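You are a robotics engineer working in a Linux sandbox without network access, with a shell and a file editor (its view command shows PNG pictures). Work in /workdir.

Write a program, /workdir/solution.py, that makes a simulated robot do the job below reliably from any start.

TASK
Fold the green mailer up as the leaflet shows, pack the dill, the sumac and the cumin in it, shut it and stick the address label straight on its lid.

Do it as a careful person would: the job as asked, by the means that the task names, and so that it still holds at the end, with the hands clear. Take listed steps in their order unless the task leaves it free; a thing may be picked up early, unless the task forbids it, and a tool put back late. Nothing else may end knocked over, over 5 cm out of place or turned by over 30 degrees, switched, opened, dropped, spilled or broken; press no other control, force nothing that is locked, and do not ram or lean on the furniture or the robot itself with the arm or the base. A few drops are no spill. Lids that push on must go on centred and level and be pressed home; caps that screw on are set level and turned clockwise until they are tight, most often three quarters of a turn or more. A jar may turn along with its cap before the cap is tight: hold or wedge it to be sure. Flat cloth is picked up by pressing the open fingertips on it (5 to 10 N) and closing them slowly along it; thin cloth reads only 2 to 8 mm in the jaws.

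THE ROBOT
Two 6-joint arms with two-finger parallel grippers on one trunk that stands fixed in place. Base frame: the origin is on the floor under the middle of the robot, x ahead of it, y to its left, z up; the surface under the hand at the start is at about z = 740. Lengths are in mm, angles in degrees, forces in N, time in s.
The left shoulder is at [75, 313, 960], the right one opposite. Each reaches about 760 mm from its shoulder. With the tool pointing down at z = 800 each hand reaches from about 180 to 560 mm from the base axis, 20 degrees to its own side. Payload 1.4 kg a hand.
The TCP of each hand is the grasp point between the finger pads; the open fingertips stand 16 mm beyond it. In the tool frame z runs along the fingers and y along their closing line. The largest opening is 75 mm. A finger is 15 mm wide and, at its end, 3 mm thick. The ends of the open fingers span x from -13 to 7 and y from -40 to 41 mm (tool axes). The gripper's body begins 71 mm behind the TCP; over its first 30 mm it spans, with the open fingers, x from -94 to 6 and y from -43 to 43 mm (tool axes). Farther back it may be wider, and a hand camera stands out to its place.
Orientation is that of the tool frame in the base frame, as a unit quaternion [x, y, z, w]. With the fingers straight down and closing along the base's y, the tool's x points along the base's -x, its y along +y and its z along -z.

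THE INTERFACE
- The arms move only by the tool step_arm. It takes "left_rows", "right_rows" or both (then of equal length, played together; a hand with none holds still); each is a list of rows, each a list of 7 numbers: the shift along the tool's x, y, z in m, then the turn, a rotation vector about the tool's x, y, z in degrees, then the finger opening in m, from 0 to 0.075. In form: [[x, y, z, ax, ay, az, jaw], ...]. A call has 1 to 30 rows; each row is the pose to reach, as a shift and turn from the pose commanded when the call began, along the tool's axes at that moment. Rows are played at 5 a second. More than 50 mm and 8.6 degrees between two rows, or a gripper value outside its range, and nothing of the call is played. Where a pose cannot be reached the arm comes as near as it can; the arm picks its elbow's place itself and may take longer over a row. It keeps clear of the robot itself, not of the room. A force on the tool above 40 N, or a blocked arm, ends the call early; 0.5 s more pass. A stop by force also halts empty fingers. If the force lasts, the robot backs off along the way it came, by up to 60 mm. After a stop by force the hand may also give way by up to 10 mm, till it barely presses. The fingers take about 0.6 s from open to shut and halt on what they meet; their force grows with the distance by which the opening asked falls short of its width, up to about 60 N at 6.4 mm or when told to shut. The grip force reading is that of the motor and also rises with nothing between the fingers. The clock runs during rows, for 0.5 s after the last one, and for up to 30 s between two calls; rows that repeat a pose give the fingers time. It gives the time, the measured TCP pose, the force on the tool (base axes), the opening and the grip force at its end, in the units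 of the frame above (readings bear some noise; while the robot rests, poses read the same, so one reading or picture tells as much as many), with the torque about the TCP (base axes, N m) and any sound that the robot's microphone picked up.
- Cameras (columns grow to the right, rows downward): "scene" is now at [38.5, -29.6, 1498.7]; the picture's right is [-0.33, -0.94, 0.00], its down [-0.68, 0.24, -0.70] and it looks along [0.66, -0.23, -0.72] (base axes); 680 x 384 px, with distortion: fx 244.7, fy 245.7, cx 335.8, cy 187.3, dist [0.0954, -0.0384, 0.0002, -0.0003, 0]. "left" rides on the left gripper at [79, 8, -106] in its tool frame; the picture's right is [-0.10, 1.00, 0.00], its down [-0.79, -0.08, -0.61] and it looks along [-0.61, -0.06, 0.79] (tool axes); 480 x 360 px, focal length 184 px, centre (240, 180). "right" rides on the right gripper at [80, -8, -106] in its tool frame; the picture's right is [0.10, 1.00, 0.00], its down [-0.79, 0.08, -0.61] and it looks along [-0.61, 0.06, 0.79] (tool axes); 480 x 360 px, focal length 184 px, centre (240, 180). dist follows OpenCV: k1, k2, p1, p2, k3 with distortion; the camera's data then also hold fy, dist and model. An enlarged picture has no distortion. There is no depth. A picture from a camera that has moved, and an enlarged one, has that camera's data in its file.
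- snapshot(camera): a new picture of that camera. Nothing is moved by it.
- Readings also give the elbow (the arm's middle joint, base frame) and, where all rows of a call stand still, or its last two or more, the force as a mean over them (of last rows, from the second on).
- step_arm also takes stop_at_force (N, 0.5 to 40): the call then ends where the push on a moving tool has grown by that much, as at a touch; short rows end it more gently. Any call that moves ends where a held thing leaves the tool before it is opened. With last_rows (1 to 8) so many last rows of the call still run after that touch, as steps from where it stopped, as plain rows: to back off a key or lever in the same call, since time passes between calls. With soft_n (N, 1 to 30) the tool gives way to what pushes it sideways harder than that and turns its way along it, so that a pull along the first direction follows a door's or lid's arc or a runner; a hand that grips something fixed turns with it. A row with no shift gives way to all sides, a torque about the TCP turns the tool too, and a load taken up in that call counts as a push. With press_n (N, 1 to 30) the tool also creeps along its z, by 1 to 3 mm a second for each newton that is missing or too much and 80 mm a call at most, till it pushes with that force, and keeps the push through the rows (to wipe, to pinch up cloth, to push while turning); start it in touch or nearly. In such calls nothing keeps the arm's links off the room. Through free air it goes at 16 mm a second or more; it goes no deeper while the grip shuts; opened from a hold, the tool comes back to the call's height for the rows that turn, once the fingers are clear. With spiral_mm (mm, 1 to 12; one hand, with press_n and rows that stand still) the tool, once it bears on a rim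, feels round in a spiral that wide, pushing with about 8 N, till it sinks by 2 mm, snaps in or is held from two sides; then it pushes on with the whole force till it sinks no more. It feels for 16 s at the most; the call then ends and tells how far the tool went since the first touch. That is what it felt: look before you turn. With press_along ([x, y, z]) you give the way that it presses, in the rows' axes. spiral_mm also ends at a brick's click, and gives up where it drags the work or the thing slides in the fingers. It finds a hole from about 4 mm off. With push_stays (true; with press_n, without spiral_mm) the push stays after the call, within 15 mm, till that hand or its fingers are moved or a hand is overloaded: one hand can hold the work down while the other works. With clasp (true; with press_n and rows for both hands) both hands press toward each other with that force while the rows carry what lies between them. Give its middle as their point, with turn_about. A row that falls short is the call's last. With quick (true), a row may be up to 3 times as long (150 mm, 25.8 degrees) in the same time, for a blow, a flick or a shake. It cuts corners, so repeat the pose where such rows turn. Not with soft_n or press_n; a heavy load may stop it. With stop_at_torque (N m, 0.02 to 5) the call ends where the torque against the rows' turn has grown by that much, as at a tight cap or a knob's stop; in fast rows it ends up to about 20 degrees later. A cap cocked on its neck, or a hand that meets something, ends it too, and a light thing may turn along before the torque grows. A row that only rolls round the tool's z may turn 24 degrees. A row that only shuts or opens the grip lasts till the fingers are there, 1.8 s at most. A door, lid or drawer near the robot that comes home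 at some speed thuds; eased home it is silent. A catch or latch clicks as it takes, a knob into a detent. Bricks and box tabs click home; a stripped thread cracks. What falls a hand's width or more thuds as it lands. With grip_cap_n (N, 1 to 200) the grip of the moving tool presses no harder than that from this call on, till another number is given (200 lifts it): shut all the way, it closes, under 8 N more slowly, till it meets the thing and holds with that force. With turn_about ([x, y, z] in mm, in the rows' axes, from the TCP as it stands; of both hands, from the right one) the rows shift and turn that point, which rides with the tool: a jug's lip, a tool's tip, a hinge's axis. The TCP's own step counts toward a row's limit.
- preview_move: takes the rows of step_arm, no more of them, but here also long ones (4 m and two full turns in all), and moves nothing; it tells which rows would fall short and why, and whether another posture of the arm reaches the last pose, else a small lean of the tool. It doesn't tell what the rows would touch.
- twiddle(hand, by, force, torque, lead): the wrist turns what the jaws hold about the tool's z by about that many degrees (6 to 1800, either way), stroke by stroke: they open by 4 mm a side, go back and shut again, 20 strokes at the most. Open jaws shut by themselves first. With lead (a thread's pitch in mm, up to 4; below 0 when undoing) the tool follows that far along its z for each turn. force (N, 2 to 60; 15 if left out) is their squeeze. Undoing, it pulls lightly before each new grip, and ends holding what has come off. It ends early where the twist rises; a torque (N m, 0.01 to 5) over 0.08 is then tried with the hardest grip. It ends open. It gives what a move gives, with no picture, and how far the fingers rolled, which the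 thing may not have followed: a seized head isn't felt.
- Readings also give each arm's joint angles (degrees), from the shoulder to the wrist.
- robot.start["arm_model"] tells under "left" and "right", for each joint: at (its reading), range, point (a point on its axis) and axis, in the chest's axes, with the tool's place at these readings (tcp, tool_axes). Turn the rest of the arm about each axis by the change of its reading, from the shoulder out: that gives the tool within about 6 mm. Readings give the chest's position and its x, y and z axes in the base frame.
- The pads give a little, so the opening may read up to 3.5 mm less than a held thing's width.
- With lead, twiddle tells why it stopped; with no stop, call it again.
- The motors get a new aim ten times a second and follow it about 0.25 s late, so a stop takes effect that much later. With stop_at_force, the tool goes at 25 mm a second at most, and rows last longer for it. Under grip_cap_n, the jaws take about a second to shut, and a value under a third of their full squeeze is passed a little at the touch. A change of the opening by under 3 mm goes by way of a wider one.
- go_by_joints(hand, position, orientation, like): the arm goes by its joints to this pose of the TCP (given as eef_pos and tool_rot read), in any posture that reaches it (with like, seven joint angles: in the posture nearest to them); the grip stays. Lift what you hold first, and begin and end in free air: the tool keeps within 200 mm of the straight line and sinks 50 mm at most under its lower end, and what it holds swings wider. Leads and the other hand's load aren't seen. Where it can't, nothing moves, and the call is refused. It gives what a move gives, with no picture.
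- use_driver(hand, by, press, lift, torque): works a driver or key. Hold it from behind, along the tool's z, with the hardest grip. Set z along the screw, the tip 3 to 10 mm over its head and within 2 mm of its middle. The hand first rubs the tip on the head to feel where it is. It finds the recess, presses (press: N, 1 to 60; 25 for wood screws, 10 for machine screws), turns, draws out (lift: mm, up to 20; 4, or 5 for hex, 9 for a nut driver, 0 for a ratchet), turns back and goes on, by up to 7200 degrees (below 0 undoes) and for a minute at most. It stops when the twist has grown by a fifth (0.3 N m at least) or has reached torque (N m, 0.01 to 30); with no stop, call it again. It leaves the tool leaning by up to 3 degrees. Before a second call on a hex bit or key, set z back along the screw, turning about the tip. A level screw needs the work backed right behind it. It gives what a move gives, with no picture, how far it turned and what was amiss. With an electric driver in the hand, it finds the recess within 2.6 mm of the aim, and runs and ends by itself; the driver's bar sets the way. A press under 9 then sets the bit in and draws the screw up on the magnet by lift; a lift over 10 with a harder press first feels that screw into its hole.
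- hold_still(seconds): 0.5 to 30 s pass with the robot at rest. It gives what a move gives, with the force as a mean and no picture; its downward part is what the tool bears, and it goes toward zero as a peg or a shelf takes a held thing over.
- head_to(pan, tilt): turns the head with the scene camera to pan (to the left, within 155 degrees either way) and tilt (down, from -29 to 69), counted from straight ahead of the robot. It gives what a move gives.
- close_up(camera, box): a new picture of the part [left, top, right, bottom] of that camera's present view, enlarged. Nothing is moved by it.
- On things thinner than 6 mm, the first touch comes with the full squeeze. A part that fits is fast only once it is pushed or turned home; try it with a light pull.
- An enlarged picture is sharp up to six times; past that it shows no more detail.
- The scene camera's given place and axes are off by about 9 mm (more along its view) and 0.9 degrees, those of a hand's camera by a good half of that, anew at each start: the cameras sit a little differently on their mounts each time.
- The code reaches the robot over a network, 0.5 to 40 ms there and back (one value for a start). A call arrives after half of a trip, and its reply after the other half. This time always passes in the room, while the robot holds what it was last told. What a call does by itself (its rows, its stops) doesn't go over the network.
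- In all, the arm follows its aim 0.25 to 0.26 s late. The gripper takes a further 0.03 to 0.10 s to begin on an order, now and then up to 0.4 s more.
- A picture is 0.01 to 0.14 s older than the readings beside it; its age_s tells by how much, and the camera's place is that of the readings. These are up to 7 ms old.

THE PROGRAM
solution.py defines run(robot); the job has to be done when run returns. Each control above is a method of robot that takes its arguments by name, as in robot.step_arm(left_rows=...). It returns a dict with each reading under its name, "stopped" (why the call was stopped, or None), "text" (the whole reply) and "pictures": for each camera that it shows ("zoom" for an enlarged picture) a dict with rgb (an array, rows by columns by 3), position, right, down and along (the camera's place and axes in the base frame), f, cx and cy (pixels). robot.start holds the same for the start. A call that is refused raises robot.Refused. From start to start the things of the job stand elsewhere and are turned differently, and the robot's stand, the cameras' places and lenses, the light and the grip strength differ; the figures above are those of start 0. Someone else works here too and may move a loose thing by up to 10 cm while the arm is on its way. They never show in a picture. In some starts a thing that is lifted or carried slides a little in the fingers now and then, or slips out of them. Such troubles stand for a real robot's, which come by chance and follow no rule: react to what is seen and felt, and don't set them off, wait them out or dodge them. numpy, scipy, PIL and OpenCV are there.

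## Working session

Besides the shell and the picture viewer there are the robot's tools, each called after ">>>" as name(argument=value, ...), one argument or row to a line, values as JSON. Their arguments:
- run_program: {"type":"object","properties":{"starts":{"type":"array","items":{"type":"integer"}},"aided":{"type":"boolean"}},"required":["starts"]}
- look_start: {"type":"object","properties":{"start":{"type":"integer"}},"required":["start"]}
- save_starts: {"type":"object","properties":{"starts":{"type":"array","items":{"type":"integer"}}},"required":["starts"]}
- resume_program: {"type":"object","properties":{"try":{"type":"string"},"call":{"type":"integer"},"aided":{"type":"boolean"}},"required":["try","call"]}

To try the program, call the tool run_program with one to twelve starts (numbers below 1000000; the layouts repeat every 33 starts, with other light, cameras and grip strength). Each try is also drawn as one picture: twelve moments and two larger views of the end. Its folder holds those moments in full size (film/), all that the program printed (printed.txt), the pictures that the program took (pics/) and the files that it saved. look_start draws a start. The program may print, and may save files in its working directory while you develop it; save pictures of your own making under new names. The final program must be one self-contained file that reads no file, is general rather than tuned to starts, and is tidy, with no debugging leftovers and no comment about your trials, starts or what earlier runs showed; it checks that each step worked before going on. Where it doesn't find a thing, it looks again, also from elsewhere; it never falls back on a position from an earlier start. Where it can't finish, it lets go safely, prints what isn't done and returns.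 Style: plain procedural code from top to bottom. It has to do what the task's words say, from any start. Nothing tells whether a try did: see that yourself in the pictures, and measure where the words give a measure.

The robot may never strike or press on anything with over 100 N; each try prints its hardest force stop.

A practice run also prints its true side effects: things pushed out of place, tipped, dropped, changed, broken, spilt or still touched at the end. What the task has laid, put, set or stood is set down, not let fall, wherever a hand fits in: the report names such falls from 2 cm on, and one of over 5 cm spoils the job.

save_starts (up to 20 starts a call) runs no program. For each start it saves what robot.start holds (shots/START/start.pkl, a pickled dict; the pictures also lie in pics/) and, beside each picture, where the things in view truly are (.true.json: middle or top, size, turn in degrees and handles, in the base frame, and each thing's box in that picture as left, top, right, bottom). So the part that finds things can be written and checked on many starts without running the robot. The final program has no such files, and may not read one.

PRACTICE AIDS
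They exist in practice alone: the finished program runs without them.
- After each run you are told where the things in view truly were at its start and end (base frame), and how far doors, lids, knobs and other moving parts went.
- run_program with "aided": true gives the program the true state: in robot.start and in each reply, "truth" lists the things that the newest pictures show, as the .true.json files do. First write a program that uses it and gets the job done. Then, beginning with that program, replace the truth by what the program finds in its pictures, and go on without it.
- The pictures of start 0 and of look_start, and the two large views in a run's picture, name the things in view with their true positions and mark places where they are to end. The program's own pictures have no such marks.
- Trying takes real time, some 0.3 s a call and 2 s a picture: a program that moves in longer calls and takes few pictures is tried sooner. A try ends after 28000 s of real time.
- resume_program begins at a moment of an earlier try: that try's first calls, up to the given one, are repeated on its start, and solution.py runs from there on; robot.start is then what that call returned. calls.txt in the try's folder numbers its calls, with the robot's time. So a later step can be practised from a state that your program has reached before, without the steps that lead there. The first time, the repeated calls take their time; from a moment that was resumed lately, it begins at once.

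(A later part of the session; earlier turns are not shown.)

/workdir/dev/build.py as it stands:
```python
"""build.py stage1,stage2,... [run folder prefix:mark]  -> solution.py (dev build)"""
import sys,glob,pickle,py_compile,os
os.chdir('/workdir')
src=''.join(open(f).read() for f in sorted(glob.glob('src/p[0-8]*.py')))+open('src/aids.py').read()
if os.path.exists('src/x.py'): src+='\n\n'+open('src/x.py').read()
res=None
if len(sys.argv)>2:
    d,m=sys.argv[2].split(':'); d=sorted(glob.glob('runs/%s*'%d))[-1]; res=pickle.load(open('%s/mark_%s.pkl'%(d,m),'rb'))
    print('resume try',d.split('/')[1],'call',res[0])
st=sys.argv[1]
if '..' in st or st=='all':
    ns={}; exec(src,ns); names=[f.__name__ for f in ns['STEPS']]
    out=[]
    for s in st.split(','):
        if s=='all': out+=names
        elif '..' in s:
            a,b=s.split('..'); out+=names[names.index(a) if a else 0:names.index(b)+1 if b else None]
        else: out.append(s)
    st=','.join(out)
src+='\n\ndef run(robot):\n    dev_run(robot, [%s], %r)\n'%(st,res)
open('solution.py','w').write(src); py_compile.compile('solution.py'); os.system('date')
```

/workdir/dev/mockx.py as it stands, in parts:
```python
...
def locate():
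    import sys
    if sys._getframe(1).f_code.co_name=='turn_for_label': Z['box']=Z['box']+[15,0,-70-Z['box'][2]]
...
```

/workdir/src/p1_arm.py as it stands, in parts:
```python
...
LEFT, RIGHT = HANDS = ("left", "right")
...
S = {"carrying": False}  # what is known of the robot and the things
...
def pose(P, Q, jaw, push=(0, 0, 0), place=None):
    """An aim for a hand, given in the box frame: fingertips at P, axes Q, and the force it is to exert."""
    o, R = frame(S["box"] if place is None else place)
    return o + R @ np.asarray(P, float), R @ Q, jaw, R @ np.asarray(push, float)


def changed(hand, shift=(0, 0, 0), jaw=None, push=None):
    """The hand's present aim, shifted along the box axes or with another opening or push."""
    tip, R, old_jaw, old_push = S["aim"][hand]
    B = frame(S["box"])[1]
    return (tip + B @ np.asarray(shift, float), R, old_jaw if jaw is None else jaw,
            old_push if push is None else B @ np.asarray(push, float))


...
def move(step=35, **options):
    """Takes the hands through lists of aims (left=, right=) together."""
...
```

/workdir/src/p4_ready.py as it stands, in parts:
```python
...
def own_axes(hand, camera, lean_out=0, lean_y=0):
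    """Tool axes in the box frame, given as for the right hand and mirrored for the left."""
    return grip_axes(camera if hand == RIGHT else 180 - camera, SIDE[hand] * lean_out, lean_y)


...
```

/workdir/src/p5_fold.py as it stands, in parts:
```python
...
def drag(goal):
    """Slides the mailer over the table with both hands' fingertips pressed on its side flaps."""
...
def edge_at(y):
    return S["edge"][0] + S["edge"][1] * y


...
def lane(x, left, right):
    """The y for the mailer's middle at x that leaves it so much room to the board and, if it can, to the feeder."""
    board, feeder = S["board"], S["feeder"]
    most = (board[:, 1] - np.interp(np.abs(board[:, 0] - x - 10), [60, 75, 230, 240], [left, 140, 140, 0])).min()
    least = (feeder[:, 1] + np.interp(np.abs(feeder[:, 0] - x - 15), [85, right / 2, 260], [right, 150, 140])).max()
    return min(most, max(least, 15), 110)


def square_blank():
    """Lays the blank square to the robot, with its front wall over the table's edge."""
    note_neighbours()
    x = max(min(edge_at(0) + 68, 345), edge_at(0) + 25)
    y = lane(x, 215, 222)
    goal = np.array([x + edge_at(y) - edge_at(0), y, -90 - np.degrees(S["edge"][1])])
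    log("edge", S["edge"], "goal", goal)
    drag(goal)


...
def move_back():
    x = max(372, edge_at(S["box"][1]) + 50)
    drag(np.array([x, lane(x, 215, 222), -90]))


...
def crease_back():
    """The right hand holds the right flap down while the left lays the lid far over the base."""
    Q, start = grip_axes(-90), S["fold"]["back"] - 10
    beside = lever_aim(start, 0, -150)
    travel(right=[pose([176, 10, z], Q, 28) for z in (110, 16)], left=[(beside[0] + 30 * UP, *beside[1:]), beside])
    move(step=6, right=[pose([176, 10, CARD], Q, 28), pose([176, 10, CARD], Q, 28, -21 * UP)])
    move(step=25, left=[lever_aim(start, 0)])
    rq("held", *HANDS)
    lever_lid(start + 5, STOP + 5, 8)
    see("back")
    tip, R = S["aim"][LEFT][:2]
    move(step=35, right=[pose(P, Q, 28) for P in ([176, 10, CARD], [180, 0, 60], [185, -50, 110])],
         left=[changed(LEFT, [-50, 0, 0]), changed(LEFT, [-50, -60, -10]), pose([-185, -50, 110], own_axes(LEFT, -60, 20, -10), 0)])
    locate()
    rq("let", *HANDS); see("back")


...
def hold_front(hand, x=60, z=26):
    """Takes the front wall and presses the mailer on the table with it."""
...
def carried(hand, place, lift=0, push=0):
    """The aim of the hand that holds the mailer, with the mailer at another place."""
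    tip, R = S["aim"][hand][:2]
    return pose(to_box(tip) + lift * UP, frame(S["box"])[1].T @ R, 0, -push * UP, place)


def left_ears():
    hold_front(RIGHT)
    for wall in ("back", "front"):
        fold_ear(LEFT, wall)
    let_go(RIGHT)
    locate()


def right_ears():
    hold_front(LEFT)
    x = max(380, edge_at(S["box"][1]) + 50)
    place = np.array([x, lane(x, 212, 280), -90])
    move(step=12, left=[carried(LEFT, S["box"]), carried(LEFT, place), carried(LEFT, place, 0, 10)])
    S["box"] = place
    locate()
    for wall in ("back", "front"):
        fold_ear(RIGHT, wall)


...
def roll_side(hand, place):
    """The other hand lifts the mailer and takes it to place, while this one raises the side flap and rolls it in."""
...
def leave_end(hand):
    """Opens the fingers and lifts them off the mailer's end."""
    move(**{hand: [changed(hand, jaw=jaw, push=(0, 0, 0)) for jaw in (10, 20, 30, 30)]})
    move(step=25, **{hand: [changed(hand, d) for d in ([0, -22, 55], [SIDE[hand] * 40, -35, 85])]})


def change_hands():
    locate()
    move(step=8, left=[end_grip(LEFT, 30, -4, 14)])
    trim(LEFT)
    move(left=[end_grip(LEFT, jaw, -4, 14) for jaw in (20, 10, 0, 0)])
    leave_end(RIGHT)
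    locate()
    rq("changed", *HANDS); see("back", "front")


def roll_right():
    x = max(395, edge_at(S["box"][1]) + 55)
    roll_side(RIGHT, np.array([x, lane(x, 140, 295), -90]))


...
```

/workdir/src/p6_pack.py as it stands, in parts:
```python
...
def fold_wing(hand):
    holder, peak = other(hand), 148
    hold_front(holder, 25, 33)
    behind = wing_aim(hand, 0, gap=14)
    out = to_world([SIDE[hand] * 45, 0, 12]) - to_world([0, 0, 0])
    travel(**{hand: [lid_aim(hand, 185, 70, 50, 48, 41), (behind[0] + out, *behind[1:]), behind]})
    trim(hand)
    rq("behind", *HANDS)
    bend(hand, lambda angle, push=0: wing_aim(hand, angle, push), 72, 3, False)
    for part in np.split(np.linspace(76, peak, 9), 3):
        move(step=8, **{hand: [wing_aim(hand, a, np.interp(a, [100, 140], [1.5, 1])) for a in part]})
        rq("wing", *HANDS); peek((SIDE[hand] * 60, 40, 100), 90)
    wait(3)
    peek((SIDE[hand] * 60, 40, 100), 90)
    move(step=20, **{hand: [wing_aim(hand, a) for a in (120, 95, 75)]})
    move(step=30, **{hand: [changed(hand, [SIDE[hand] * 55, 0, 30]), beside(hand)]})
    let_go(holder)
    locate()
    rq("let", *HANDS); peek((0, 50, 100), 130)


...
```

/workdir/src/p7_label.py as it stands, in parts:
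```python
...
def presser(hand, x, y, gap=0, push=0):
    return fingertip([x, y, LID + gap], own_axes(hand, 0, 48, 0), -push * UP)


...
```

```bash
cd /workdir && python3 - <<'E'
p='src/p5_fold.py'; s=open(p).read()
s=s.replace('''    x = max(380, edge_at(S["box"][1]) + 50)
    place = np.array([x, lane(x, 212, 280), -90])
    move(step=12, left=[carried(LEFT, S["box"]), carried(LEFT, place), carried(LEFT, place, 0, 10)])
    S["box"] = place
    locate()
''','''    slide(LEFT, berth(380, 212, 280), 10)
''')
s=s.replace('''def left_ears():''','''def slide(hand, place, push):
    """Slides the mailer to a place with the hand that holds it, if it isn't near it yet."""
    if (np.abs(place - S["box"]) > [20, 10, 4]).any():
        move(step=12, **{hand: [carried(hand, S["box"]), carried(hand, place), carried(hand, place, 0, push)]})
        S["box"] = place
        locate()


def left_ears():''')
s=s.replace('''def square_blank():''','''def berth(x, left, right):
    """A square place for the mailer, at x or as much farther as the table's edge asks."""
    x = max(x, edge_at(S["box"][1]) + 52)
    return np.array([x, lane(x, left, right), -90])


def square_blank():''')
s=s.replace('''    x = max(372, edge_at(S["box"][1]) + 50)
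    drag(np.array([x, lane(x, 215, 222), -90]))
''','''    drag(berth(372, 215, 222))
''')
s=s.replace('''    x = max(395, edge_at(S["box"][1]) + 55)
    roll_side(RIGHT, np.array([x, lane(x, 140, 295), -90]))
''','''    roll_side(RIGHT, berth(395, 140, 305))
''')
s=s.replace('''    leave_end(RIGHT)
    leave_end(LEFT)
''','''    leave_end(RIGHT)
    slide(LEFT, berth(400, 140, 150), 0)
    leave_end(LEFT)
''')
s=s.replace('''         left=[changed(LEFT, [-50, 0, 0]), changed(LEFT, [-50, -60, -10]), pose([-185, -50, 110], own_axes(LEFT, -60, 20, -10), 0)])''','''         left=[pose([-190, y, z], own_axes(LEFT, camera, lean, -12), 0) for y, z, camera, lean in ((95, 145, -90, 42), (35, 135, -80, 35), (-50, 110, -60, 20))])''')
s=s.replace('''    tip, R = S["aim"][LEFT][:2]
    move(step=35, right=[pose(P, Q, 28)''','''    move(step=35, right=[pose(P, Q, 28)''')
open(p,'w').write(s)
p='src/p6_pack.py'; s=open(p).read()
s=s.replace('''    hold_front(holder, 25, 33)
''','''    hold_front(holder, 25, 33)
    slide(holder, berth(400, 140, 305 if hand == RIGHT else 150), 10)
''')
open(p,'w').write(s)
p='src/p7_label.py'; s=open(p).read()
s=s.replace("own_axes(hand, 0, 48, 0), -push","own_axes(hand, *((0, 42, 0) if hand == LEFT else (-90, 25, -10))), -push")
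open(p,'w').write(s)
E
python3 dev/build.py all; (python3 dev/mock2.py 7 3 10 29  > /tmp/a.txt 2>&1 &  python3 dev/mock2.py 12 2 22 27 > /tmp/b.txt 2>&1; wait); cat /tmp/a.txt /tmp/b.txt | sed 's/\] call/]\ncall/' | grep -v -E "wrist wrist|turn_for_label card|lay_label card|lower_lid card" | cut -c1-150
```

```text
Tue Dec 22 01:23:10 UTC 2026
START 7
box [372.   0. -90.]
call 61 crease_back OBST 1 finm feeder row 7/8
call 65 crease_back OBST 2 finm feeder row 0/13
call 84 right_ears OBST -9 body feeder row 17/19
call 85 right_ears OBST -2 body feeder row 0/17
box [372.   0. -90.]
box [395.  75. -90.]
call 173 right_wing OBST 6 cam feeder row 3/7
calls 244 clock 567
START 3
call 32 raise_lid right body 8 bodyc row 17
call 33 raise_lid right body 9 bodyc row 3
call 35 raise_lid right body 7 bodyc row 4
box [372.  47. -90.]
call 61 crease_back OBST 9 body feeder row 7/8
box [380. 105. -90.]
call 119 roll_right OBST 5 body feeder row 11/12
call 120 roll_right OBST 4 body feeder row 0/3
box [395 110 -90]
call 174 right_wing OBST 3 cam feeder row 6/7
call 175 right_wing OBST 5 cam feeder row 0/4
call 181 right_wing OBST 7 cam feeder row 0/8
call 222 turn_for_label OBST 8 cam feeder row 6/8
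calls 248 clock 580
START 10
box [372.  50. -90.]
call 59 crease_back OBST 3 finm feeder row 7/8
call 63 crease_back OBST 4 finm feeder row 0/13
call 83 right_ears OBST 5 body feeder row 17/19
box [380 110 -90] box [395 110 -90]
call 172 right_wing OBST 8 cam feeder row 3/7
calls 243 clock 571
UNREACH right [449.7 -96.   99.4] [ -31.9  -25.2  173.   -10.4   73.3 -107.4] 1.8
UNREACH right [450.9 -87.3  90.6] [ -30.5  -17.8  173.   -18.    74.3 -106.3] 2.8
START 29
call 30 raise_lid OBST 9 finp cumin row 18/19
box [403. -13. -90.] box [403. -13. -90.] box [403. -13. -90.]
calls 242 clock 563
START 12
box [372.  71. -90.]
call 59 crease_back OBST 5 body feeder row 7/8
call 63 crease_back OBST 7 finm feeder row 0/13
call 83 right_ears OBST 5 body feeder row 17/19
box [380 110 -90] box [395 110 -90]
call 172 right_wing OBST -0 cam feeder row 5/7
call 173 right_wing OBST -6 cam feeder row 2/4
call 174 right_wing OBST -1 cam feeder row 0/3
call 175 right_wing OBST -2 cam feeder row 2/5
call 178 right_wing OBST -3 cam feeder row 2/3
call 179 right_wing OBST 5 cam feeder row 0/8
calls 243 clock 569
START 2
box [372.  27. -90.]
call 59 crease_back OBST 5 body feeder row 7/8
call 63 crease_back OBST 6 body feeder row 0/13
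box [380.  85. -90.] box [395. 110. -90.]
calls 243 clock 571
START 22
box [372. -41. -90.] box [372. -41. -90.]
box [395  15 -90]
call 220 take_label right body 7 yawm row 3
call 221 take_label right body 7 yawm row 0
calls 241 clock 562
START 27
box [372  15 -90] box [372  15 -90]
box [395.  37. -90.]
calls 244 clock 567
```

```bash
cd /workdir && sed -i 's/return min(most, max(least, 15), 110)/return min(most, max(least, 15), 130)/' src/p5_fold.py && python3 dev/build.py all; (python3 dev/mock2.py 12 > /tmp/a.txt 2>&1 &  python3 dev/mock2.py 3 > /tmp/b.txt 2>&1; wait); cat /tmp/a.txt /tmp/b.txt | sed 's/\] call/]\ncall/' | grep -v -E "^ *--|wrist wrist|turn_for_label card|lay_label card|lower_lid card" | cut -c1-150
```

```text
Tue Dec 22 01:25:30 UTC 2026
START 12
box [372.  71. -90.]   -- raise_front 52 127
call 59 crease_back OBST 5 body feeder row 7/8
call 63 crease_back OBST 7 finm feeder row 0/13
box [380. 130. -90.]   -- hold_ears 102 265
box [395 130 -90]
call 172 right_wing OBST 1 cam feeder row 5/7
call 173 right_wing OBST 6 cam feeder row 0/4
call 179 right_wing OBST 5 cam feeder row 0/8
calls 243 clock 571
START 3
call 32 raise_lid right body 8 bodyc row 17
call 33 raise_lid right body 9 bodyc row 3
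call 35 raise_lid right body 7 bodyc row 4
box [372.  47. -90.]   -- raise_front 54 132
call 61 crease_back OBST 9 body feeder row 7/8
box [380. 105. -90.]   -- hold_ears 104 270
call 119 roll_right OBST 5 body feeder row 11/12
call 120 roll_right OBST 10 body feeder row 0/3
box [395 130 -90]
call 222 turn_for_label OBST 8 cam feeder row 6/8
calls 248 clock 582
```

>>> run_program(
  starts=[27,19,18,9,3,7,12,29,30,0,13,24],
  aided=true,
)

```text
start 27: the program ran to its end; ended at 334 s after 261 calls; force stops 1, the hardest at 48 N; side effects: parcel is still touched; parcel right front ear is still touched; parcel right back ear is still touched; parcel left side is still touched; parcel left dust is still touched; parcel left inner is still touched; picture: runs/058_start27/film.png
truly, at the start (base frame, mm): green mailer middle [412.0, 40.0, 741.0], turned -95.0 degrees; dill middle [583.0, 469.0, 759.0], turned 109.0 degrees; green mailer inside top [416.0, 40.0, 743.0], turned -95.0 degrees; sumac middle [503.0, 441.0, 759.0], turned 109.0 degrees; cumin middle [422.0, 414.0, 759.0], turned 109.0 degrees; address label middle [474.0, -328.0, 815.0], turned -94.0 degrees; label feeder middle [521.0, -331.0, 777.0], turned -94.0 degrees; green mailer right inner wall middle [397.0, -138.0, 741.0], turned to 0.0 degrees (shut 90.0, open 0.0); green mailer right wall top middle [399.0, -109.0, 741.0], turned to -0.0 degrees (shut 90.0, open 0.0); white parcel board middle [503.0, 441.0, 744.0], turned 109.0 degrees; green mailer right outer wall middle [402.0, -79.0, 741.0], turned to -0.0 degrees (shut 90.0, open 0.0); green mailer right front ear middle [332.0, -63.0, 741.0], turned to -0.0 degrees (shut 90.0, open 0.0); green mailer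 right back ear middle [474.0, -75.0, 741.0], turned to 0.0 degrees (shut 90.0, open 0.0)
truly, at the end (base frame, mm): green mailer middle [380.0, 22.0, 746.0], turned -85.0 degrees; green mailer inside top [384.0, 22.0, 747.0], turned -85.0 degrees; green mailer left outer wall middle [370.0, 115.0, 772.0], turned to 90.2 degrees (shut 90.0, open 0.0); green mailer left wall top middle [368.0, 111.0, 798.0], turned to 99.3 degrees (shut 90.0, open 0.0); green mailer right front ear middle [359.0, -70.0, 769.0], turned to 89.5 degrees (shut 90.0, open 0.0); green mailer left front ear middle [343.0, 109.0, 768.0], turned to 89.6 degrees (shut 90.0, open 0.0); green mailer right back ear middle [413.0, -66.0, 773.0], turned to 88.3 degrees (shut 90.0, open 0.0); green mailer right outer wall middle [391.0, -97.0, 746.0], turned to 0.1 degrees (shut 90.0, open 0.0); green mailer left back ear middle [397.0, 113.0, 773.0], turned to 91.9 degrees (shut 90.0, open 0.0); green mailer left inner wall middle [367.0, 96.0, 820.0], turned to -71.2 degrees (shut 90.0, open 0.0); green mailer right wall top middle [394.0, -127.0, 746.0], turned to -0.7 degrees (shut 90.0, open 0.0); green mailer front wall middle [331.0, 18.0, 768.0], turned to 88.0 degrees (shut 90.0, open 0.0); green mailer left lid wing middle [416.0, 127.0, 847.0], turned to -5.3 degrees (shut 90.0, open 0.0); green mailer right inner wall middle [397.0, -156.0, 746.0], turned to 0.7 degrees (shut 90.0, open 0.0); green mailer back wall middle [425.0, 26.0, 776.0], turned to 89.2 degrees (shut 90.0, open 0.0); green mailer right lid wing middle [433.0, -74.0, 848.0], turned to 0.1 degrees (shut 90.0, open 0.0)
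truly, parts that move: green mailer right inner wall turns from 90 (shut) to 0 (open) degrees: 0 at the start, 0 to 0.9 on the way, 0.7 at the end; green mailer right wall top turns from 90 (shut) to 0 (open) degrees: -0 at the start, -0.8 to 0.6 on the way, -0.7 at the end; green mailer right outer wall turns from 90 (shut) to 0 (open) degrees: -0 at the start, -0.1 to 1.2 on the way, 0.1 at the end; green mailer right front ear turns from 90 (shut) to 0 (open) degrees: -0 at the start, -2.2 to 152.1 on the way, 89.5 at the end; green mailer right back ear turns from 90 (shut) to 0 (open) degrees: 0 at the start, -3.4 to 154.6 on the way, 88.3 at the end; green mailer left inner wall turns from 90 (shut) to 0 (open) degrees: -0 at the start, -71.2 to 7.8 on the way, -71.2 at the end; green mailer left wall top turns from 90 (shut) to 0 (open) degrees: -0 at the start, -0 to 99.3 on the way, 99.3 at the end; green mailer left front ear turns from 90 (shut) to 0 (open) degrees: -0 at the start, -2.2 to 150 on the way, 89.6 at the end

start 19: the program ran to its end; ended at 384 s after 324 calls; force stops 0; side effects: sp dill is still touched; picture: runs/058_start19/film.png
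truly, at the start (base frame, mm): green mailer middle [365.0, -44.0, 741.0], turned -89.0 degrees; dill middle [336.0, 478.0, 759.0], turned -147.0 degrees; green mailer inside top [369.0, -44.0, 743.0], turned -89.0 degrees; sumac middle [382.0, 406.0, 759.0], turned -147.0 degrees; cumin middle [429.0, 335.0, 759.0], turned -147.0 degrees; address label middle [399.0, -329.0, 815.0], turned -109.0 degrees; green mailer front wall middle [293.0, -44.0, 741.0], turned to 0.0 degrees (shut 90.0, open 0.0); green mailer left front ear middle [293.0, 65.0, 741.0], turned to -0.0 degrees (shut 90.0, open 0.0); green mailer left outer wall middle [364.0, 76.0, 741.0], turned to -0.0 degrees (shut 90.0, open 0.0); green mailer right front ear middle [295.0, -154.0, 741.0], turned to -0.0 degrees (shut 90.0, open 0.0); green mailer left wall top middle [364.0, 106.0, 741.0], turned to -0.0 degrees (shut 90.0, open 0.0); green mailer back wall middle [439.0, -43.0, 741.0], turned to -0.0 degrees (shut 90.0, open 0.0); green mailer left inner wall middle [364.0, 135.0, 741.0], turned to -0.0 degrees (shut 90.0, open 0.0); green mailer left back ear middle [436.0, 67.0, 741.0], turned to 0.0 degrees (shut 90.0, open 0.0); green mailer right outer wall middle [367.0, -164.0, 741.0], turned to -0.0 degrees (shut 90.0, open 0.0); green mailer right wall top middle [367.0, -194.0, 741.0], turned to -0.0 degrees (shut 90.0, open 0.0)
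truly, at the end (base frame, mm): green mailer middle [328.0, 182.0, 741.0], turned -124.0 degrees; dill middle [336.0, 477.0, 759.0], turned -147.0 degrees; green mailer inside top [331.0, 180.0, 743.0], turned -124.0 degrees; sumac middle [382.0, 406.0, 759.0], turned -147.0 degrees; cumin middle [429.0, 335.0, 759.0], turned -147.0 degrees; address label middle [399.0, -329.0, 815.0], turned -109.0 degrees; white parcel board middle [382.0, 406.0, 744.0], turned -147.0 degrees; green mailer left front ear middle [353.0, 273.0, 769.0], turned to 89.3 degrees (shut 90.0, open 0.0); green mailer left outer wall middle [380.0, 260.0, 768.0], turned to 89.4 degrees (shut 90.0, open 0.0); green mailer left wall top middle [378.0, 257.0, 795.0], turned to 82.5 degrees (shut 90.0, open 0.0); green mailer left inner wall middle [376.0, 254.0, 770.0], turned to 96.7 degrees (shut 90.0, open 0.0); label feeder middle [445.0, -345.0, 777.0], turned -109.0 degrees; green mailer left back ear middle [401.0, 241.0, 768.0], turned to 89.3 degrees (shut 90.0, open 0.0); green mailer left lid wing middle [428.0, 236.0, 839.0], turned to 0.1 degrees (shut 90.0, open 0.0); green mailer front wall middle [286.0, 209.0, 768.0], turned to 83.3 degrees (shut 90.0, open 0.0); green mailer back wall middle [368.0, 155.0, 768.0], turned to 85.8 degrees (shut 90.0, open 0.0)
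truly, parts that move: green mailer front wall turns from 90 (shut) to 0 (open) degrees: 0 at the start, -1.8 to 136.4 on the way, 83.3 at the end; green mailer left front ear turns from 90 (shut) to 0 (open) degrees: -0 at the start, -3.7 to 150.5 on the way, 89.3 at the end; green mailer left outer wall turns from 90 (shut) to 0 (open) degrees: -0 at the start, -0.1 to 90.5 on the way, 89.4 at the end; green mailer right front ear turns from 90 (shut) to 0 (open) degrees: -0 at the start, -3.7 to 150.3 on the way, 88.2 at the end; green mailer left wall top turns from 90 (shut) to 0 (open) degrees: -0 at the start, -0 to 91.4 on the way, 82.5 at the end; green mailer back wall turns from 90 (shut) to 0 (open) degrees: -0 at the start, -0 to 86.4 on the way, 85.8 at the end; green mailer left inner wall turns from 90 (shut) to 0 (open) degrees: -0 at the start, -0 to 109.9 on the way, 96.7 at the end; green mailer left back ear turns from 90 (shut) to 0 (open) degrees: 0 at the start, -1.1 to 150.8 on the way, 89.3 at the end

start 18: the program ran to its end; ended at 109 s after 84 calls; force stops 1, the hardest at 40 N; side effects: parcel is still touched; parcel flap is still touched; picture: runs/058_start18/film.png
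truly, at the start (base frame, mm): green mailer middle [470.0, -54.0, 741.0], turned -122.0 degrees; dill middle [479.0, 249.0, 759.0], turned 15.0 degrees; green mailer inside top [473.0, -57.0, 743.0], turned -122.0 degrees; sumac middle [456.0, 330.0, 759.0], turned 15.0 degrees; cumin middle [434.0, 412.0, 759.0], turned 15.0 degrees; address label middle [458.0, -417.0, 815.0], turned -54.0 degrees; green mailer left front ear middle [467.0, 77.0, 741.0], turned to -0.0 degrees (shut 90.0, open 0.0); green mailer front wall middle [408.0, -16.0, 741.0], turned to 0.0 degrees (shut 90.0, open 0.0); white parcel board middle [456.0, 330.0, 744.0], turned 15.0 degrees; green mailer left outer wall middle [533.0, 47.0, 741.0], turned to -0.0 degrees (shut 90.0, open 0.0); green mailer left wall top middle [549.0, 73.0, 741.0], turned to -0.0 degrees (shut 90.0, open 0.0); green mailer left inner wall middle [564.0, 97.0, 741.0], turned to -0.0 degrees (shut 90.0, open 0.0); label feeder middle [497.0, -389.0, 777.0], turned -54.0 degrees; green mailer right front ear middle [351.0, -110.0, 741.0], turned to -0.0 degrees (shut 90.0, open 0.0); green mailer left back ear middle [588.0, 1.0, 741.0], turned to 0.0 degrees (shut 90.0, open 0.0); green mailer right inner wall middle [375.0, -206.0, 741.0], turned to 0.0 degrees (shut 90.0, open 0.0)
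truly, at the end (base frame, mm): green mailer middle [316.0, -4.0, 742.0], turned -79.0 degrees; dill middle [476.0, 256.0, 759.0], turned 14.0 degrees; green mailer inside top [320.0, -3.0, 743.0], turned -79.0 degrees; sumac middle [455.0, 339.0, 759.0], turned 14.0 degrees; cumin middle [434.0, 421.0, 759.0], turned 14.0 degrees; address label middle [458.0, -417.0, 815.0], turned -54.0 degrees; green mailer tuck flap middle [420.0, 16.0, 896.0], turned to 2.0 degrees (shut 90.0, open 0.0); green mailer right back ear middle [393.0, -101.0, 764.0], turned to -0.0 degrees (shut 90.0, open 0.0); green mailer back wall middle [373.0, 7.0, 766.0], turned to 63.7 degrees (shut 90.0, open 0.0); green mailer right outer wall middle [339.0, -122.0, 742.0], turned to 0.4 degrees (shut 90.0, open 0.0); green mailer left lid wing middle [380.0, 111.0, 832.0], turned to 0.0 degrees (shut 90.0, open 0.0); green mailer lid middle [399.0, 12.0, 832.0], turned to 6.6 degrees (shut 90.0, open 0.0); green mailer right wall top middle [345.0, -151.0, 742.0], turned to 0.4 degrees (shut 90.0, open 0.0); green mailer right lid wing middle [419.0, -87.0, 832.0], turned to -1.3 degrees (shut 90.0, open 0.0); green mailer right front ear middle [267.0, -125.0, 741.0], turned to 0.1 degrees (shut 90.0, open 0.0); green mailer front wall middle [245.0, -18.0, 741.0], turned to 0.1 degrees (shut 90.0, open 0.0)
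truly, parts that move: green mailer left front ear turns from 90 (shut) to 0 (open) degrees: -0 at the start, -0 to 0.1 on the way, 0.1 at the end; green mailer front wall turns from 90 (shut) to 0 (open) degrees: 0 at the start, 0 to 0.1 on the way, 0.1 at the end; green mailer left outer wall turns from 90 (shut) to 0 (open) degrees: -0 at the start, -0 to -0 on the way, 0 at the end; green mailer left wall top turns from 90 (shut) to 0 (open) degrees: -0 at the start, -0 to 0.3 on the way, 0.3 at the end; green mailer left inner wall turns from 90 (shut) to 0 (open) degrees: -0 at the start, -0 to -0 on the way, 0 at the end; green mailer right front ear turns from 90 (shut) to 0 (open) degrees: -0 at the start, -0 to 0.1 on the way, 0.1 at the end; green mailer left back ear turns from 90 (shut) to 0 (open) degrees: 0 at the start, 0 to 0 on the way, 0 at the end; green mailer right inner wall turns from 90 (shut) to 0 (open) degrees: 0 at the start, 0 to 0 on the way, -0 at the end

start 9: the program ran to its end; ended at 108 s after 81 calls; force stops 1, the hardest at 40 N; side effects: parcel is still touched; parcel flap is still touched; picture: runs/058_start9/film.png
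truly, at the start (base frame, mm): green mailer middle [484.0, -56.0, 741.0], turned -73.0 degrees; dill middle [530.0, 229.0, 759.0], turned -35.0 degrees; green mailer inside top [488.0, -54.0, 743.0], turned -73.0 degrees; sumac middle [579.0, 298.0, 759.0], turned -35.0 degrees; cumin middle [627.0, 368.0, 759.0], turned -35.0 degrees; address label middle [537.0, -377.0, 815.0], turned -69.0 degrees; green mailer front wall middle [415.0, -78.0, 741.0], turned to 0.0 degrees (shut 90.0, open 0.0); green mailer left front ear middle [383.0, 28.0, 741.0], turned to -0.0 degrees (shut 90.0, open 0.0); green mailer right front ear middle [449.0, -182.0, 741.0], turned to -0.0 degrees (shut 90.0, open 0.0); green mailer left outer wall middle [448.0, 59.0, 741.0], turned to -0.0 degrees (shut 90.0, open 0.0); green mailer right outer wall middle [520.0, -170.0, 741.0], turned to -0.0 degrees (shut 90.0, open 0.0); green mailer left wall top middle [439.0, 87.0, 741.0], turned to -0.0 degrees (shut 90.0, open 0.0); green mailer left inner wall middle [431.0, 115.0, 741.0], turned to -0.0 degrees (shut 90.0, open 0.0); green mailer back wall middle [554.0, -34.0, 741.0], turned to -0.0 degrees (shut 90.0, open 0.0); green mailer right inner wall middle [538.0, -226.0, 741.0], turned to 0.0 degrees (shut 90.0, open 0.0); green mailer left back ear middle [520.0, 71.0, 741.0], turned to 0.0 degrees (shut 90.0, open 0.0)
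truly, at the end (base frame, mm): green mailer middle [352.0, -3.0, 741.0], turned -76.0 degrees; dill middle [530.0, 229.0, 759.0], turned -35.0 degrees; green mailer inside top [356.0, -2.0, 743.0], turned -76.0 degrees; sumac middle [579.0, 298.0, 759.0], turned -35.0 degrees; cumin middle [627.0, 368.0, 759.0], turned -35.0 degrees; address label middle [537.0, -377.0, 815.0], turned -69.0 degrees; green mailer tuck flap middle [458.0, 25.0, 895.0], turned to 2.0 degrees (shut 90.0, open 0.0); green mailer right back ear middle [435.0, -95.0, 765.0], turned to -0.0 degrees (shut 90.0, open 0.0); green mailer right outer wall middle [382.0, -119.0, 742.0], turned to 0.4 degrees (shut 90.0, open 0.0); green mailer back wall middle [409.0, 12.0, 766.0], turned to 62.6 degrees (shut 90.0, open 0.0); green mailer left lid wing middle [411.0, 117.0, 831.0], turned to 0.0 degrees (shut 90.0, open 0.0); green mailer lid middle [436.0, 19.0, 831.0], turned to 6.1 degrees (shut 90.0, open 0.0); green mailer right wall top middle [389.0, -148.0, 742.0], turned to 0.3 degrees (shut 90.0, open 0.0); green mailer right lid wing middle [460.0, -79.0, 832.0], turned to 0.0 degrees (shut 90.0, open 0.0); green mailer right front ear middle [310.0, -127.0, 741.0], turned to 0.1 degrees (shut 90.0, open 0.0); green mailer right inner wall middle [396.0, -176.0, 743.0], turned to -0.0 degrees (shut 90.0, open 0.0)
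truly, parts that move: green mailer front wall turns from 90 (shut) to 0 (open) degrees: 0 at the start, 0 to 0.1 on the way, 0.1 at the end; green mailer left front ear turns from 90 (shut) to 0 (open) degrees: -0 at the start, -0 to 0.1 on the way, 0.1 at the end; green mailer right front ear turns from 90 (shut) to 0 (open) degrees: -0 at the start, -0 to 0.1 on the way, 0.1 at the end; green mailer left outer wall turns from 90 (shut) to 0 (open) degrees: -0 at the start, -0.1 to -0 on the way, -0 at the end; green mailer right outer wall turns from 90 (shut) to 0 (open) degrees: -0 at the start, -0 to 3.2 on the way, 0.4 at the end; green mailer left wall top turns from 90 (shut) to 0 (open) degrees: -0 at the start, -0 to 0.6 on the way, 0.6 at the end; green mailer left inner wall turns from 90 (shut) to 0 (open) degrees: -0 at the start, -0 to -0 on the way, -0 at the end; green mailer back wall turns from 90 (shut) to 0 (open) degrees: -0 at the start, -0.6 to 67.8 on the way, 62.6 at the end

start 3: the program ran to its end; ended at 179 s after 124 calls; force stops 1, the hardest at 40 N; side effects: parcel right inner is still touched; picture: runs/058_start3/film.png
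truly, at the start (base frame, mm): green mailer middle [336.0, 95.0, 741.0], turned -74.0 degrees; dill middle [396.0, 424.0, 759.0], turned -106.0 degrees; green mailer inside top [340.0, 96.0, 743.0], turned -74.0 degrees; sumac middle [478.0, 401.0, 759.0], turned -106.0 degrees; cumin middle [560.0, 378.0, 759.0], turned -106.0 degrees; address label middle [379.0, -282.0, 815.0], turned -56.0 degrees; green mailer right front ear middle [299.0, -31.0, 741.0], turned to -0.0 degrees (shut 90.0, open 0.0); green mailer front wall middle [267.0, 74.0, 741.0], turned to 0.0 degrees (shut 90.0, open 0.0); green mailer left inner wall middle [286.0, 266.0, 741.0], turned to -0.0 degrees (shut 90.0, open 0.0); green mailer right outer wall middle [370.0, -20.0, 741.0], turned to -0.0 degrees (shut 90.0, open 0.0); green mailer left wall top middle [294.0, 239.0, 741.0], turned to -0.0 degrees (shut 90.0, open 0.0); green mailer right wall top middle [378.0, -49.0, 741.0], turned to -0.0 degrees (shut 90.0, open 0.0); green mailer right inner wall middle [387.0, -77.0, 741.0], turned to 0.0 degrees (shut 90.0, open 0.0); green mailer left outer wall middle [303.0, 210.0, 741.0], turned to -0.0 degrees (shut 90.0, open 0.0); green mailer left back ear middle [374.0, 220.0, 741.0], turned to 0.0 degrees (shut 90.0, open 0.0); green mailer right back ear middle [436.0, 10.0, 741.0], turned to 0.0 degrees (shut 90.0, open 0.0)
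truly, at the end (base frame, mm): green mailer middle [386.0, 48.0, 742.0], turned -91.0 degrees; green mailer inside top [390.0, 48.0, 743.0], turned -91.0 degrees; cumin middle [560.0, 378.0, 759.0], turned -106.0 degrees; address label middle [379.0, -282.0, 815.0], turned -56.0 degrees; green mailer right inner wall middle [384.0, -131.0, 741.0], turned to 0.3 degrees (shut 90.0, open 0.0); green mailer right wall top middle [384.0, -102.0, 742.0], turned to -0.2 degrees (shut 90.0, open 0.0); green mailer right outer wall middle [385.0, -72.0, 742.0], turned to -0.1 degrees (shut 90.0, open 0.0); green mailer left lid wing middle [530.0, 147.0, 764.0], turned to 0.1 degrees (shut 90.0, open 0.0); green mailer right back ear middle [455.0, -63.0, 747.0], turned to 0.0 degrees (shut 90.0, open 0.0); green mailer right front ear middle [333.0, -61.0, 766.0], turned to -1.3 degrees (shut 90.0, open 0.0); label feeder middle [419.0, -255.0, 777.0], turned -56.0 degrees; green mailer tuck flap middle [594.0, 45.0, 779.0], turned to -0.2 degrees (shut 90.0, open 0.0); green mailer left back ear middle [459.0, 157.0, 747.0], turned to 0.1 degrees (shut 90.0, open 0.0); green mailer right lid wing middle [527.0, -55.0, 764.0], turned to 0.0 degrees (shut 90.0, open 0.0); green mailer lid middle [528.0, 46.0, 764.0], turned to -1.1 degrees (shut 90.0, open 0.0); green mailer back wall middle [459.0, 47.0, 748.0], turned to 13.7 degrees (shut 90.0, open 0.0)
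truly, parts that move: green mailer right front ear turns from 90 (shut) to 0 (open) degrees: -0 at the start, -3.2 to 1.4 on the way, -1.3 at the end; green mailer front wall turns from 90 (shut) to 0 (open) degrees: 0 at the start, -1.6 to 136.1 on the way, 78.4 at the end; green mailer left inner wall turns from 90 (shut) to 0 (open) degrees: -0 at the start, -0 to -0 on the way, -0 at the end; green mailer right outer wall turns from 90 (shut) to 0 (open) degrees: -0 at the start, -0.1 to 1.4 on the way, -0.1 at the end; green mailer left wall top turns from 90 (shut) to 0 (open) degrees: -0 at the start, -0 to 0.6 on the way, 0.5 at the end; green mailer right wall top turns from 90 (shut) to 0 (open) degrees: -0 at the start, -0.2 to 0.7 on the way, -0.2 at the end; green mailer right inner wall turns from 90 (shut) to 0 (open) degrees: 0 at the start, 0 to 0.3 on the way, 0.3 at the end; green mailer left outer wall turns from 90 (shut) to 0 (open) degrees: -0 at the start, -0.1 to 1 on the way, 0.2 at the end

start 7: the program ran to its end; ended at 261 s after 184 calls; force stops 1, the hardest at 40 N; side effects: parcel front is still touched; picture: runs/058_start7/film.png
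truly, at the start (base frame, mm): green mailer middle [402.0, -9.0, 741.0], turned -94.0 degrees; dill middle [488.0, 413.0, 759.0], turned 138.0 degrees; green mailer inside top [406.0, -10.0, 743.0], turned -94.0 degrees; sumac middle [431.0, 349.0, 759.0], turned 138.0 degrees; cumin middle [375.0, 286.0, 759.0], turned 138.0 degrees; address label middle [459.0, -262.0, 815.0], turned -124.0 degrees; white parcel board middle [431.0, 349.0, 744.0], turned 138.0 degrees; green mailer left inner wall middle [416.0, 169.0, 741.0], turned to -0.0 degrees (shut 90.0, open 0.0); green mailer left wall top middle [413.0, 140.0, 741.0], turned to -0.0 degrees (shut 90.0, open 0.0); green mailer left front ear middle [339.0, 106.0, 741.0], turned to -0.0 degrees (shut 90.0, open 0.0); label feeder middle [499.0, -289.0, 777.0], turned -124.0 degrees; green mailer left outer wall middle [411.0, 110.0, 741.0], turned to -0.0 degrees (shut 90.0, open 0.0); green mailer right inner wall middle [388.0, -188.0, 741.0], turned to 0.0 degrees (shut 90.0, open 0.0); green mailer left back ear middle [481.0, 94.0, 741.0], turned to 0.0 degrees (shut 90.0, open 0.0); green mailer right wall top middle [390.0, -159.0, 741.0], turned to -0.0 degrees (shut 90.0, open 0.0); green mailer right front ear middle [322.0, -113.0, 741.0], turned to -0.0 degrees (shut 90.0, open 0.0)
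truly, at the end (base frame, mm): green mailer middle [375.0, -5.0, 742.0], turned -93.0 degrees; dill middle [488.0, 413.0, 759.0], turned 138.0 degrees; green mailer inside top [379.0, -5.0, 743.0], turned -93.0 degrees; sumac middle [431.0, 349.0, 759.0], turned 138.0 degrees; cumin middle [375.0, 286.0, 759.0], turned 138.0 degrees; address label middle [459.0, -262.0, 815.0], turned -124.0 degrees; green mailer left front ear middle [352.0, 86.0, 767.0], turned to 89.6 degrees (shut 90.0, open 0.0); green mailer front wall middle [328.0, -3.0, 768.0], turned to 87.0 degrees (shut 90.0, open 0.0); green mailer right lid wing middle [447.0, -109.0, 835.0], turned to 0.0 degrees (shut 90.0, open 0.0); green mailer right back ear middle [425.0, -117.0, 766.0], turned to -1.1 degrees (shut 90.0, open 0.0); green mailer left outer wall middle [381.0, 115.0, 742.0], turned to 0.2 degrees (shut 90.0, open 0.0); green mailer left back ear middle [414.0, 84.0, 771.0], turned to 87.3 degrees (shut 90.0, open 0.0); green mailer right inner wall middle [368.0, -184.0, 742.0], turned to 0.6 degrees (shut 90.0, open 0.0); green mailer right wall top middle [369.0, -155.0, 742.0], turned to -0.6 degrees (shut 90.0, open 0.0); green mailer left wall top middle [382.0, 145.0, 742.0], turned to 0.4 degrees (shut 90.0, open 0.0); green mailer right outer wall middle [370.0, -125.0, 742.0], turned to 0.1 degrees (shut 90.0, open 0.0)
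truly, parts that move: green mailer left inner wall turns from 90 (shut) to 0 (open) degrees: -0 at the start, -0 to -0 on the way, -0 at the end; green mailer left wall top turns from 90 (shut) to 0 (open) degrees: -0 at the start, -0 to 0.5 on the way, 0.4 at the end; green mailer left front ear turns from 90 (shut) to 0 (open) degrees: -0 at the start, -3 to 156.7 on the way, 89.6 at the end; green mailer left outer wall turns from 90 (shut) to 0 (open) degrees: -0 at the start, -0.1 to 0.8 on the way, 0.2 at the end; green mailer right inner wall turns from 90 (shut) to 0 (open) degrees: 0 at the start, 0 to 0.7 on the way, 0.6 at the end; green mailer left back ear turns from 90 (shut) to 0 (open) degrees: 0 at the start, -1.1 to 154.3 on the way, 87.3 at the end; green mailer right wall top turns from 90 (shut) to 0 (open) degrees: -0 at the start, -0.6 to 0.6 on the way, -0.6 at the end; green mailer right front ear turns from 90 (shut) to 0 (open) degrees: -0 at the start, -3 to 1.4 on the way, -1.2 at the end

start 12: the program ran to its end; ended at 373 s after 312 calls; force stops 0; side effects: parcel left side is still touched; parcel left inner is still touched; picture: runs/058_start12/film.png
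truly, at the start (base frame, mm): green mailer middle [463.0, 112.0, 741.0], turned -87.0 degrees; dill middle [460.0, 458.0, 759.0], turned -126.0 degrees; green mailer inside top [467.0, 113.0, 743.0], turned -87.0 degrees; sumac middle [530.0, 408.0, 759.0], turned -126.0 degrees; cumin middle [599.0, 359.0, 759.0], turned -126.0 degrees; address label middle [460.0, -213.0, 815.0], turned -82.0 degrees; label feeder middle [507.0, -206.0, 777.0], turned -82.0 degrees; green mailer right inner wall middle [472.0, -66.0, 741.0], turned to 0.0 degrees (shut 90.0, open 0.0); green mailer right wall top middle [471.0, -37.0, 741.0], turned to -0.0 degrees (shut 90.0, open 0.0); green mailer right front ear middle [397.0, -1.0, 741.0], turned to -0.0 degrees (shut 90.0, open 0.0); green mailer left inner wall middle [454.0, 291.0, 741.0], turned to -0.0 degrees (shut 90.0, open 0.0); white parcel board middle [530.0, 408.0, 744.0], turned -126.0 degrees
truly, at the end (base frame, mm): green mailer middle [358.0, 8.0, 764.0], turned -94.0 degrees; dill middle [460.0, 458.0, 759.0], turned -126.0 degrees; green mailer inside top [362.0, 7.0, 766.0], turned -94.0 degrees; sumac middle [530.0, 408.0, 759.0], turned -126.0 degrees; cumin middle [599.0, 359.0, 759.0], turned -126.0 degrees; address label middle [460.0, -213.0, 815.0], turned -82.0 degrees; green mailer left wall top middle [368.0, 124.0, 827.0], turned to 45.7 degrees (shut 90.0, open 0.0); green mailer left outer wall middle [367.0, 113.0, 800.0], turned to 53.7 degrees (shut 90.0, open 0.0); green mailer left inner wall middle [369.0, 115.0, 854.0], turned to 1.3 degrees (shut 90.0, open 0.0); green mailer left front ear middle [328.0, 96.0, 808.0], turned to 87.2 degrees (shut 90.0, open 0.0); green mailer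 left back ear middle [400.0, 91.0, 805.0], turned to 86.6 degrees (shut 90.0, open 0.0); green mailer front wall middle [302.0, 9.0, 791.0], turned to 67.7 degrees (shut 90.0, open 0.0); green mailer lid middle [434.0, -10.0, 854.0], turned to -0.0 degrees (shut 90.0, open 0.0); green mailer back wall middle [412.0, 1.0, 788.0], turned to 73.7 degrees (shut 90.0, open 0.0); green mailer right front ear middle [314.0, -84.0, 784.0], turned to 85.0 degrees (shut 90.0, open 0.0); green mailer left lid wing middle [442.0, 89.0, 868.0], turned to 0.1 degrees (shut 90.0, open 0.0)
truly, parts that move: green mailer right inner wall turns from 90 (shut) to 0 (open) degrees: 0 at the start, 0 to 1.9 on the way, 1.1 at the end; green mailer right wall top turns from 90 (shut) to 0 (open) degrees: -0 at the start, -0.5 to 2.2 on the way, 1 at the end; green mailer right front ear turns from 90 (shut) to 0 (open) degrees: -0 at the start, -6.7 to 152.3 on the way, 85 at the end; green mailer left inner wall turns from 90 (shut) to 0 (open) degrees: -0 at the start, -5 to 8.9 on the way, 1.3 at the end; green mailer left front ear turns from 90 (shut) to 0 (open) degrees: -0 at the start, -6.7 to 152.9 on the way, 87.2 at the end; green mailer left wall top turns from 90 (shut) to 0 (open) degrees: -0 at the start, -0 to 79.1 on the way, 45.7 at the end; green mailer left outer wall turns from 90 (shut) to 0 (open) degrees: -0 at the start, -0.1 to 90.5 on the way, 53.7 at the end; green mailer left back ear turns from 90 (shut) to 0 (open) degrees: 0 at the start, -1.1 to 153 on the way, 86.6 at the end

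start 29: the program ran to its end; ended at 510 s after 437 calls; force stops 0; side effects: parcel front is still touched; picture: runs/058_start29/film.png
truly, at the start (base frame, mm): green mailer middle [489.0, -116.0, 741.0], turned -79.0 degrees; dill middle [466.0, 304.0, 759.0], turned -129.0 degrees; green mailer inside top [493.0, -115.0, 743.0], turned -79.0 degrees; sumac middle [532.0, 251.0, 759.0], turned -129.0 degrees; cumin middle [599.0, 198.0, 759.0], turned -129.0 degrees; address label middle [617.0, -435.0, 815.0], turned -53.0 degrees; green mailer front wall middle [418.0, -130.0, 741.0], turned to 0.0 degrees (shut 90.0, open 0.0); green mailer right front ear middle [441.0, -237.0, 741.0], turned to -0.0 degrees (shut 90.0, open 0.0); green mailer left front ear middle [398.0, -22.0, 741.0], turned to -0.0 degrees (shut 90.0, open 0.0); green mailer right outer wall middle [513.0, -233.0, 741.0], turned to -0.0 degrees (shut 90.0, open 0.0); green mailer right wall top middle [519.0, -263.0, 741.0], turned to -0.0 degrees (shut 90.0, open 0.0); green mailer right inner wall middle [525.0, -291.0, 741.0], turned to 0.0 degrees (shut 90.0, open 0.0); green mailer left outer wall middle [466.0, 2.0, 741.0], turned to -0.0 degrees (shut 90.0, open 0.0); green mailer back wall middle [561.0, -101.0, 741.0], turned to -0.0 degrees (shut 90.0, open 0.0); green mailer right back ear middle [581.0, -209.0, 741.0], turned to 0.0 degrees (shut 90.0, open 0.0); green mailer left wall top middle [460.0, 31.0, 741.0], turned to -0.0 degrees (shut 90.0, open 0.0)
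truly, at the end (base frame, mm): green mailer middle [403.0, -11.0, 742.0], turned -94.0 degrees; dill middle [408.0, -68.0, 754.0], turned 173.0 degrees; green mailer inside top [407.0, -12.0, 743.0], turned -94.0 degrees; sumac middle [409.0, -16.0, 754.0], turned 178.0 degrees; cumin middle [410.0, 36.0, 754.0], turned 179.0 degrees; address label middle [617.0, -435.0, 815.0], turned -53.0 degrees; green mailer front wall middle [355.0, -8.0, 768.0], turned to 87.9 degrees (shut 90.0, open 0.0); green mailer right front ear middle [368.0, -99.0, 767.0], turned to 89.2 degrees (shut 90.0, open 0.0); green mailer right back ear middle [430.0, -103.0, 771.0], turned to 92.8 degrees (shut 90.0, open 0.0); green mailer left front ear middle [380.0, 90.0, 767.0], turned to 61.4 degrees (shut 90.0, open 0.0); green mailer right outer wall middle [394.0, -131.0, 746.0], turned to 8.4 degrees (shut 90.0, open 0.0); green mailer back wall middle [456.0, -15.0, 767.0], turned to 73.6 degrees (shut 90.0, open 0.0); green mailer left inner wall middle [413.0, 124.0, 772.0], turned to 23.4 degrees (shut 90.0, open 0.0); green mailer left lid wing middle [474.0, 78.0, 840.0], turned to 50.8 degrees (shut 90.0, open 0.0); green mailer right wall top middle [391.0, -160.0, 750.0], turned to -0.6 degrees (shut 90.0, open 0.0); green mailer left back ear middle [444.0, 77.0, 771.0], turned to 85.3 degrees (shut 90.0, open 0.0)
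truly, parts that move: green mailer front wall turns from 90 (shut) to 0 (open) degrees: 0 at the start, 0 to 135.6 on the way, 87.9 at the end; green mailer right front ear turns from 90 (shut) to 0 (open) degrees: -0 at the start, -2.4 to 156.8 on the way, 89.2 at the end; green mailer left front ear turns from 90 (shut) to 0 (open) degrees: -0 at the start, -2.4 to 109.5 on the way, 61.4 at the end; green mailer right outer wall turns from 90 (shut) to 0 (open) degrees: -0 at the start, -0.3 to 17.5 on the way, 8.4 at the end; green mailer right wall top turns from 90 (shut) to 0 (open) degrees: -0 at the start, -0.7 to 9.9 on the way, -0.6 at the end; green mailer right inner wall turns from 90 (shut) to 0 (open) degrees: 0 at the start, -0.4 to 8.8 on the way, -0.3 at the end; green mailer left outer wall turns from 90 (shut) to 0 (open) degrees: -0 at the start, -2.6 to 8.6 on the way, 0.3 at the end; green mailer back wall turns from 90 (shut) to 0 (open) degrees: -0 at the start, -0.2 to 93.1 on the way, 73.6 at the end

start 30: the program ran to its end; ended at 450 s after 377 calls; force stops 0; side effects: none; picture: runs/058_start30/film.png
truly, at the start (base frame, mm): green mailer middle [367.0, 7.0, 741.0], turned -97.0 degrees; dill middle [466.0, 280.0, 759.0], turned -10.0 degrees; green mailer inside top [371.0, 6.0, 743.0], turned -97.0 degrees; sumac middle [481.0, 364.0, 759.0], turned -10.0 degrees; cumin middle [496.0, 447.0, 759.0], turned -10.0 degrees; address label middle [342.0, -341.0, 815.0], turned -59.0 degrees; label feeder middle [383.0, -316.0, 777.0], turned -59.0 degrees; green mailer right inner wall middle [345.0, -171.0, 741.0], turned to 0.0 degrees (shut 90.0, open 0.0); green mailer right wall top middle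 [349.0, -142.0, 741.0], turned to -0.0 degrees (shut 90.0, open 0.0); green mailer right outer wall middle [352.0, -112.0, 741.0], turned to -0.0 degrees (shut 90.0, open 0.0); green mailer right front ear middle [282.0, -94.0, 741.0], turned to -0.0 degrees (shut 90.0, open 0.0); green mailer right back ear middle [424.0, -111.0, 741.0], turned to 0.0 degrees (shut 90.0, open 0.0); white parcel board middle [481.0, 364.0, 744.0], turned -10.0 degrees; green mailer right lid wing middle [498.0, -111.0, 741.0], turned to 0.0 degrees (shut 90.0, open 0.0)
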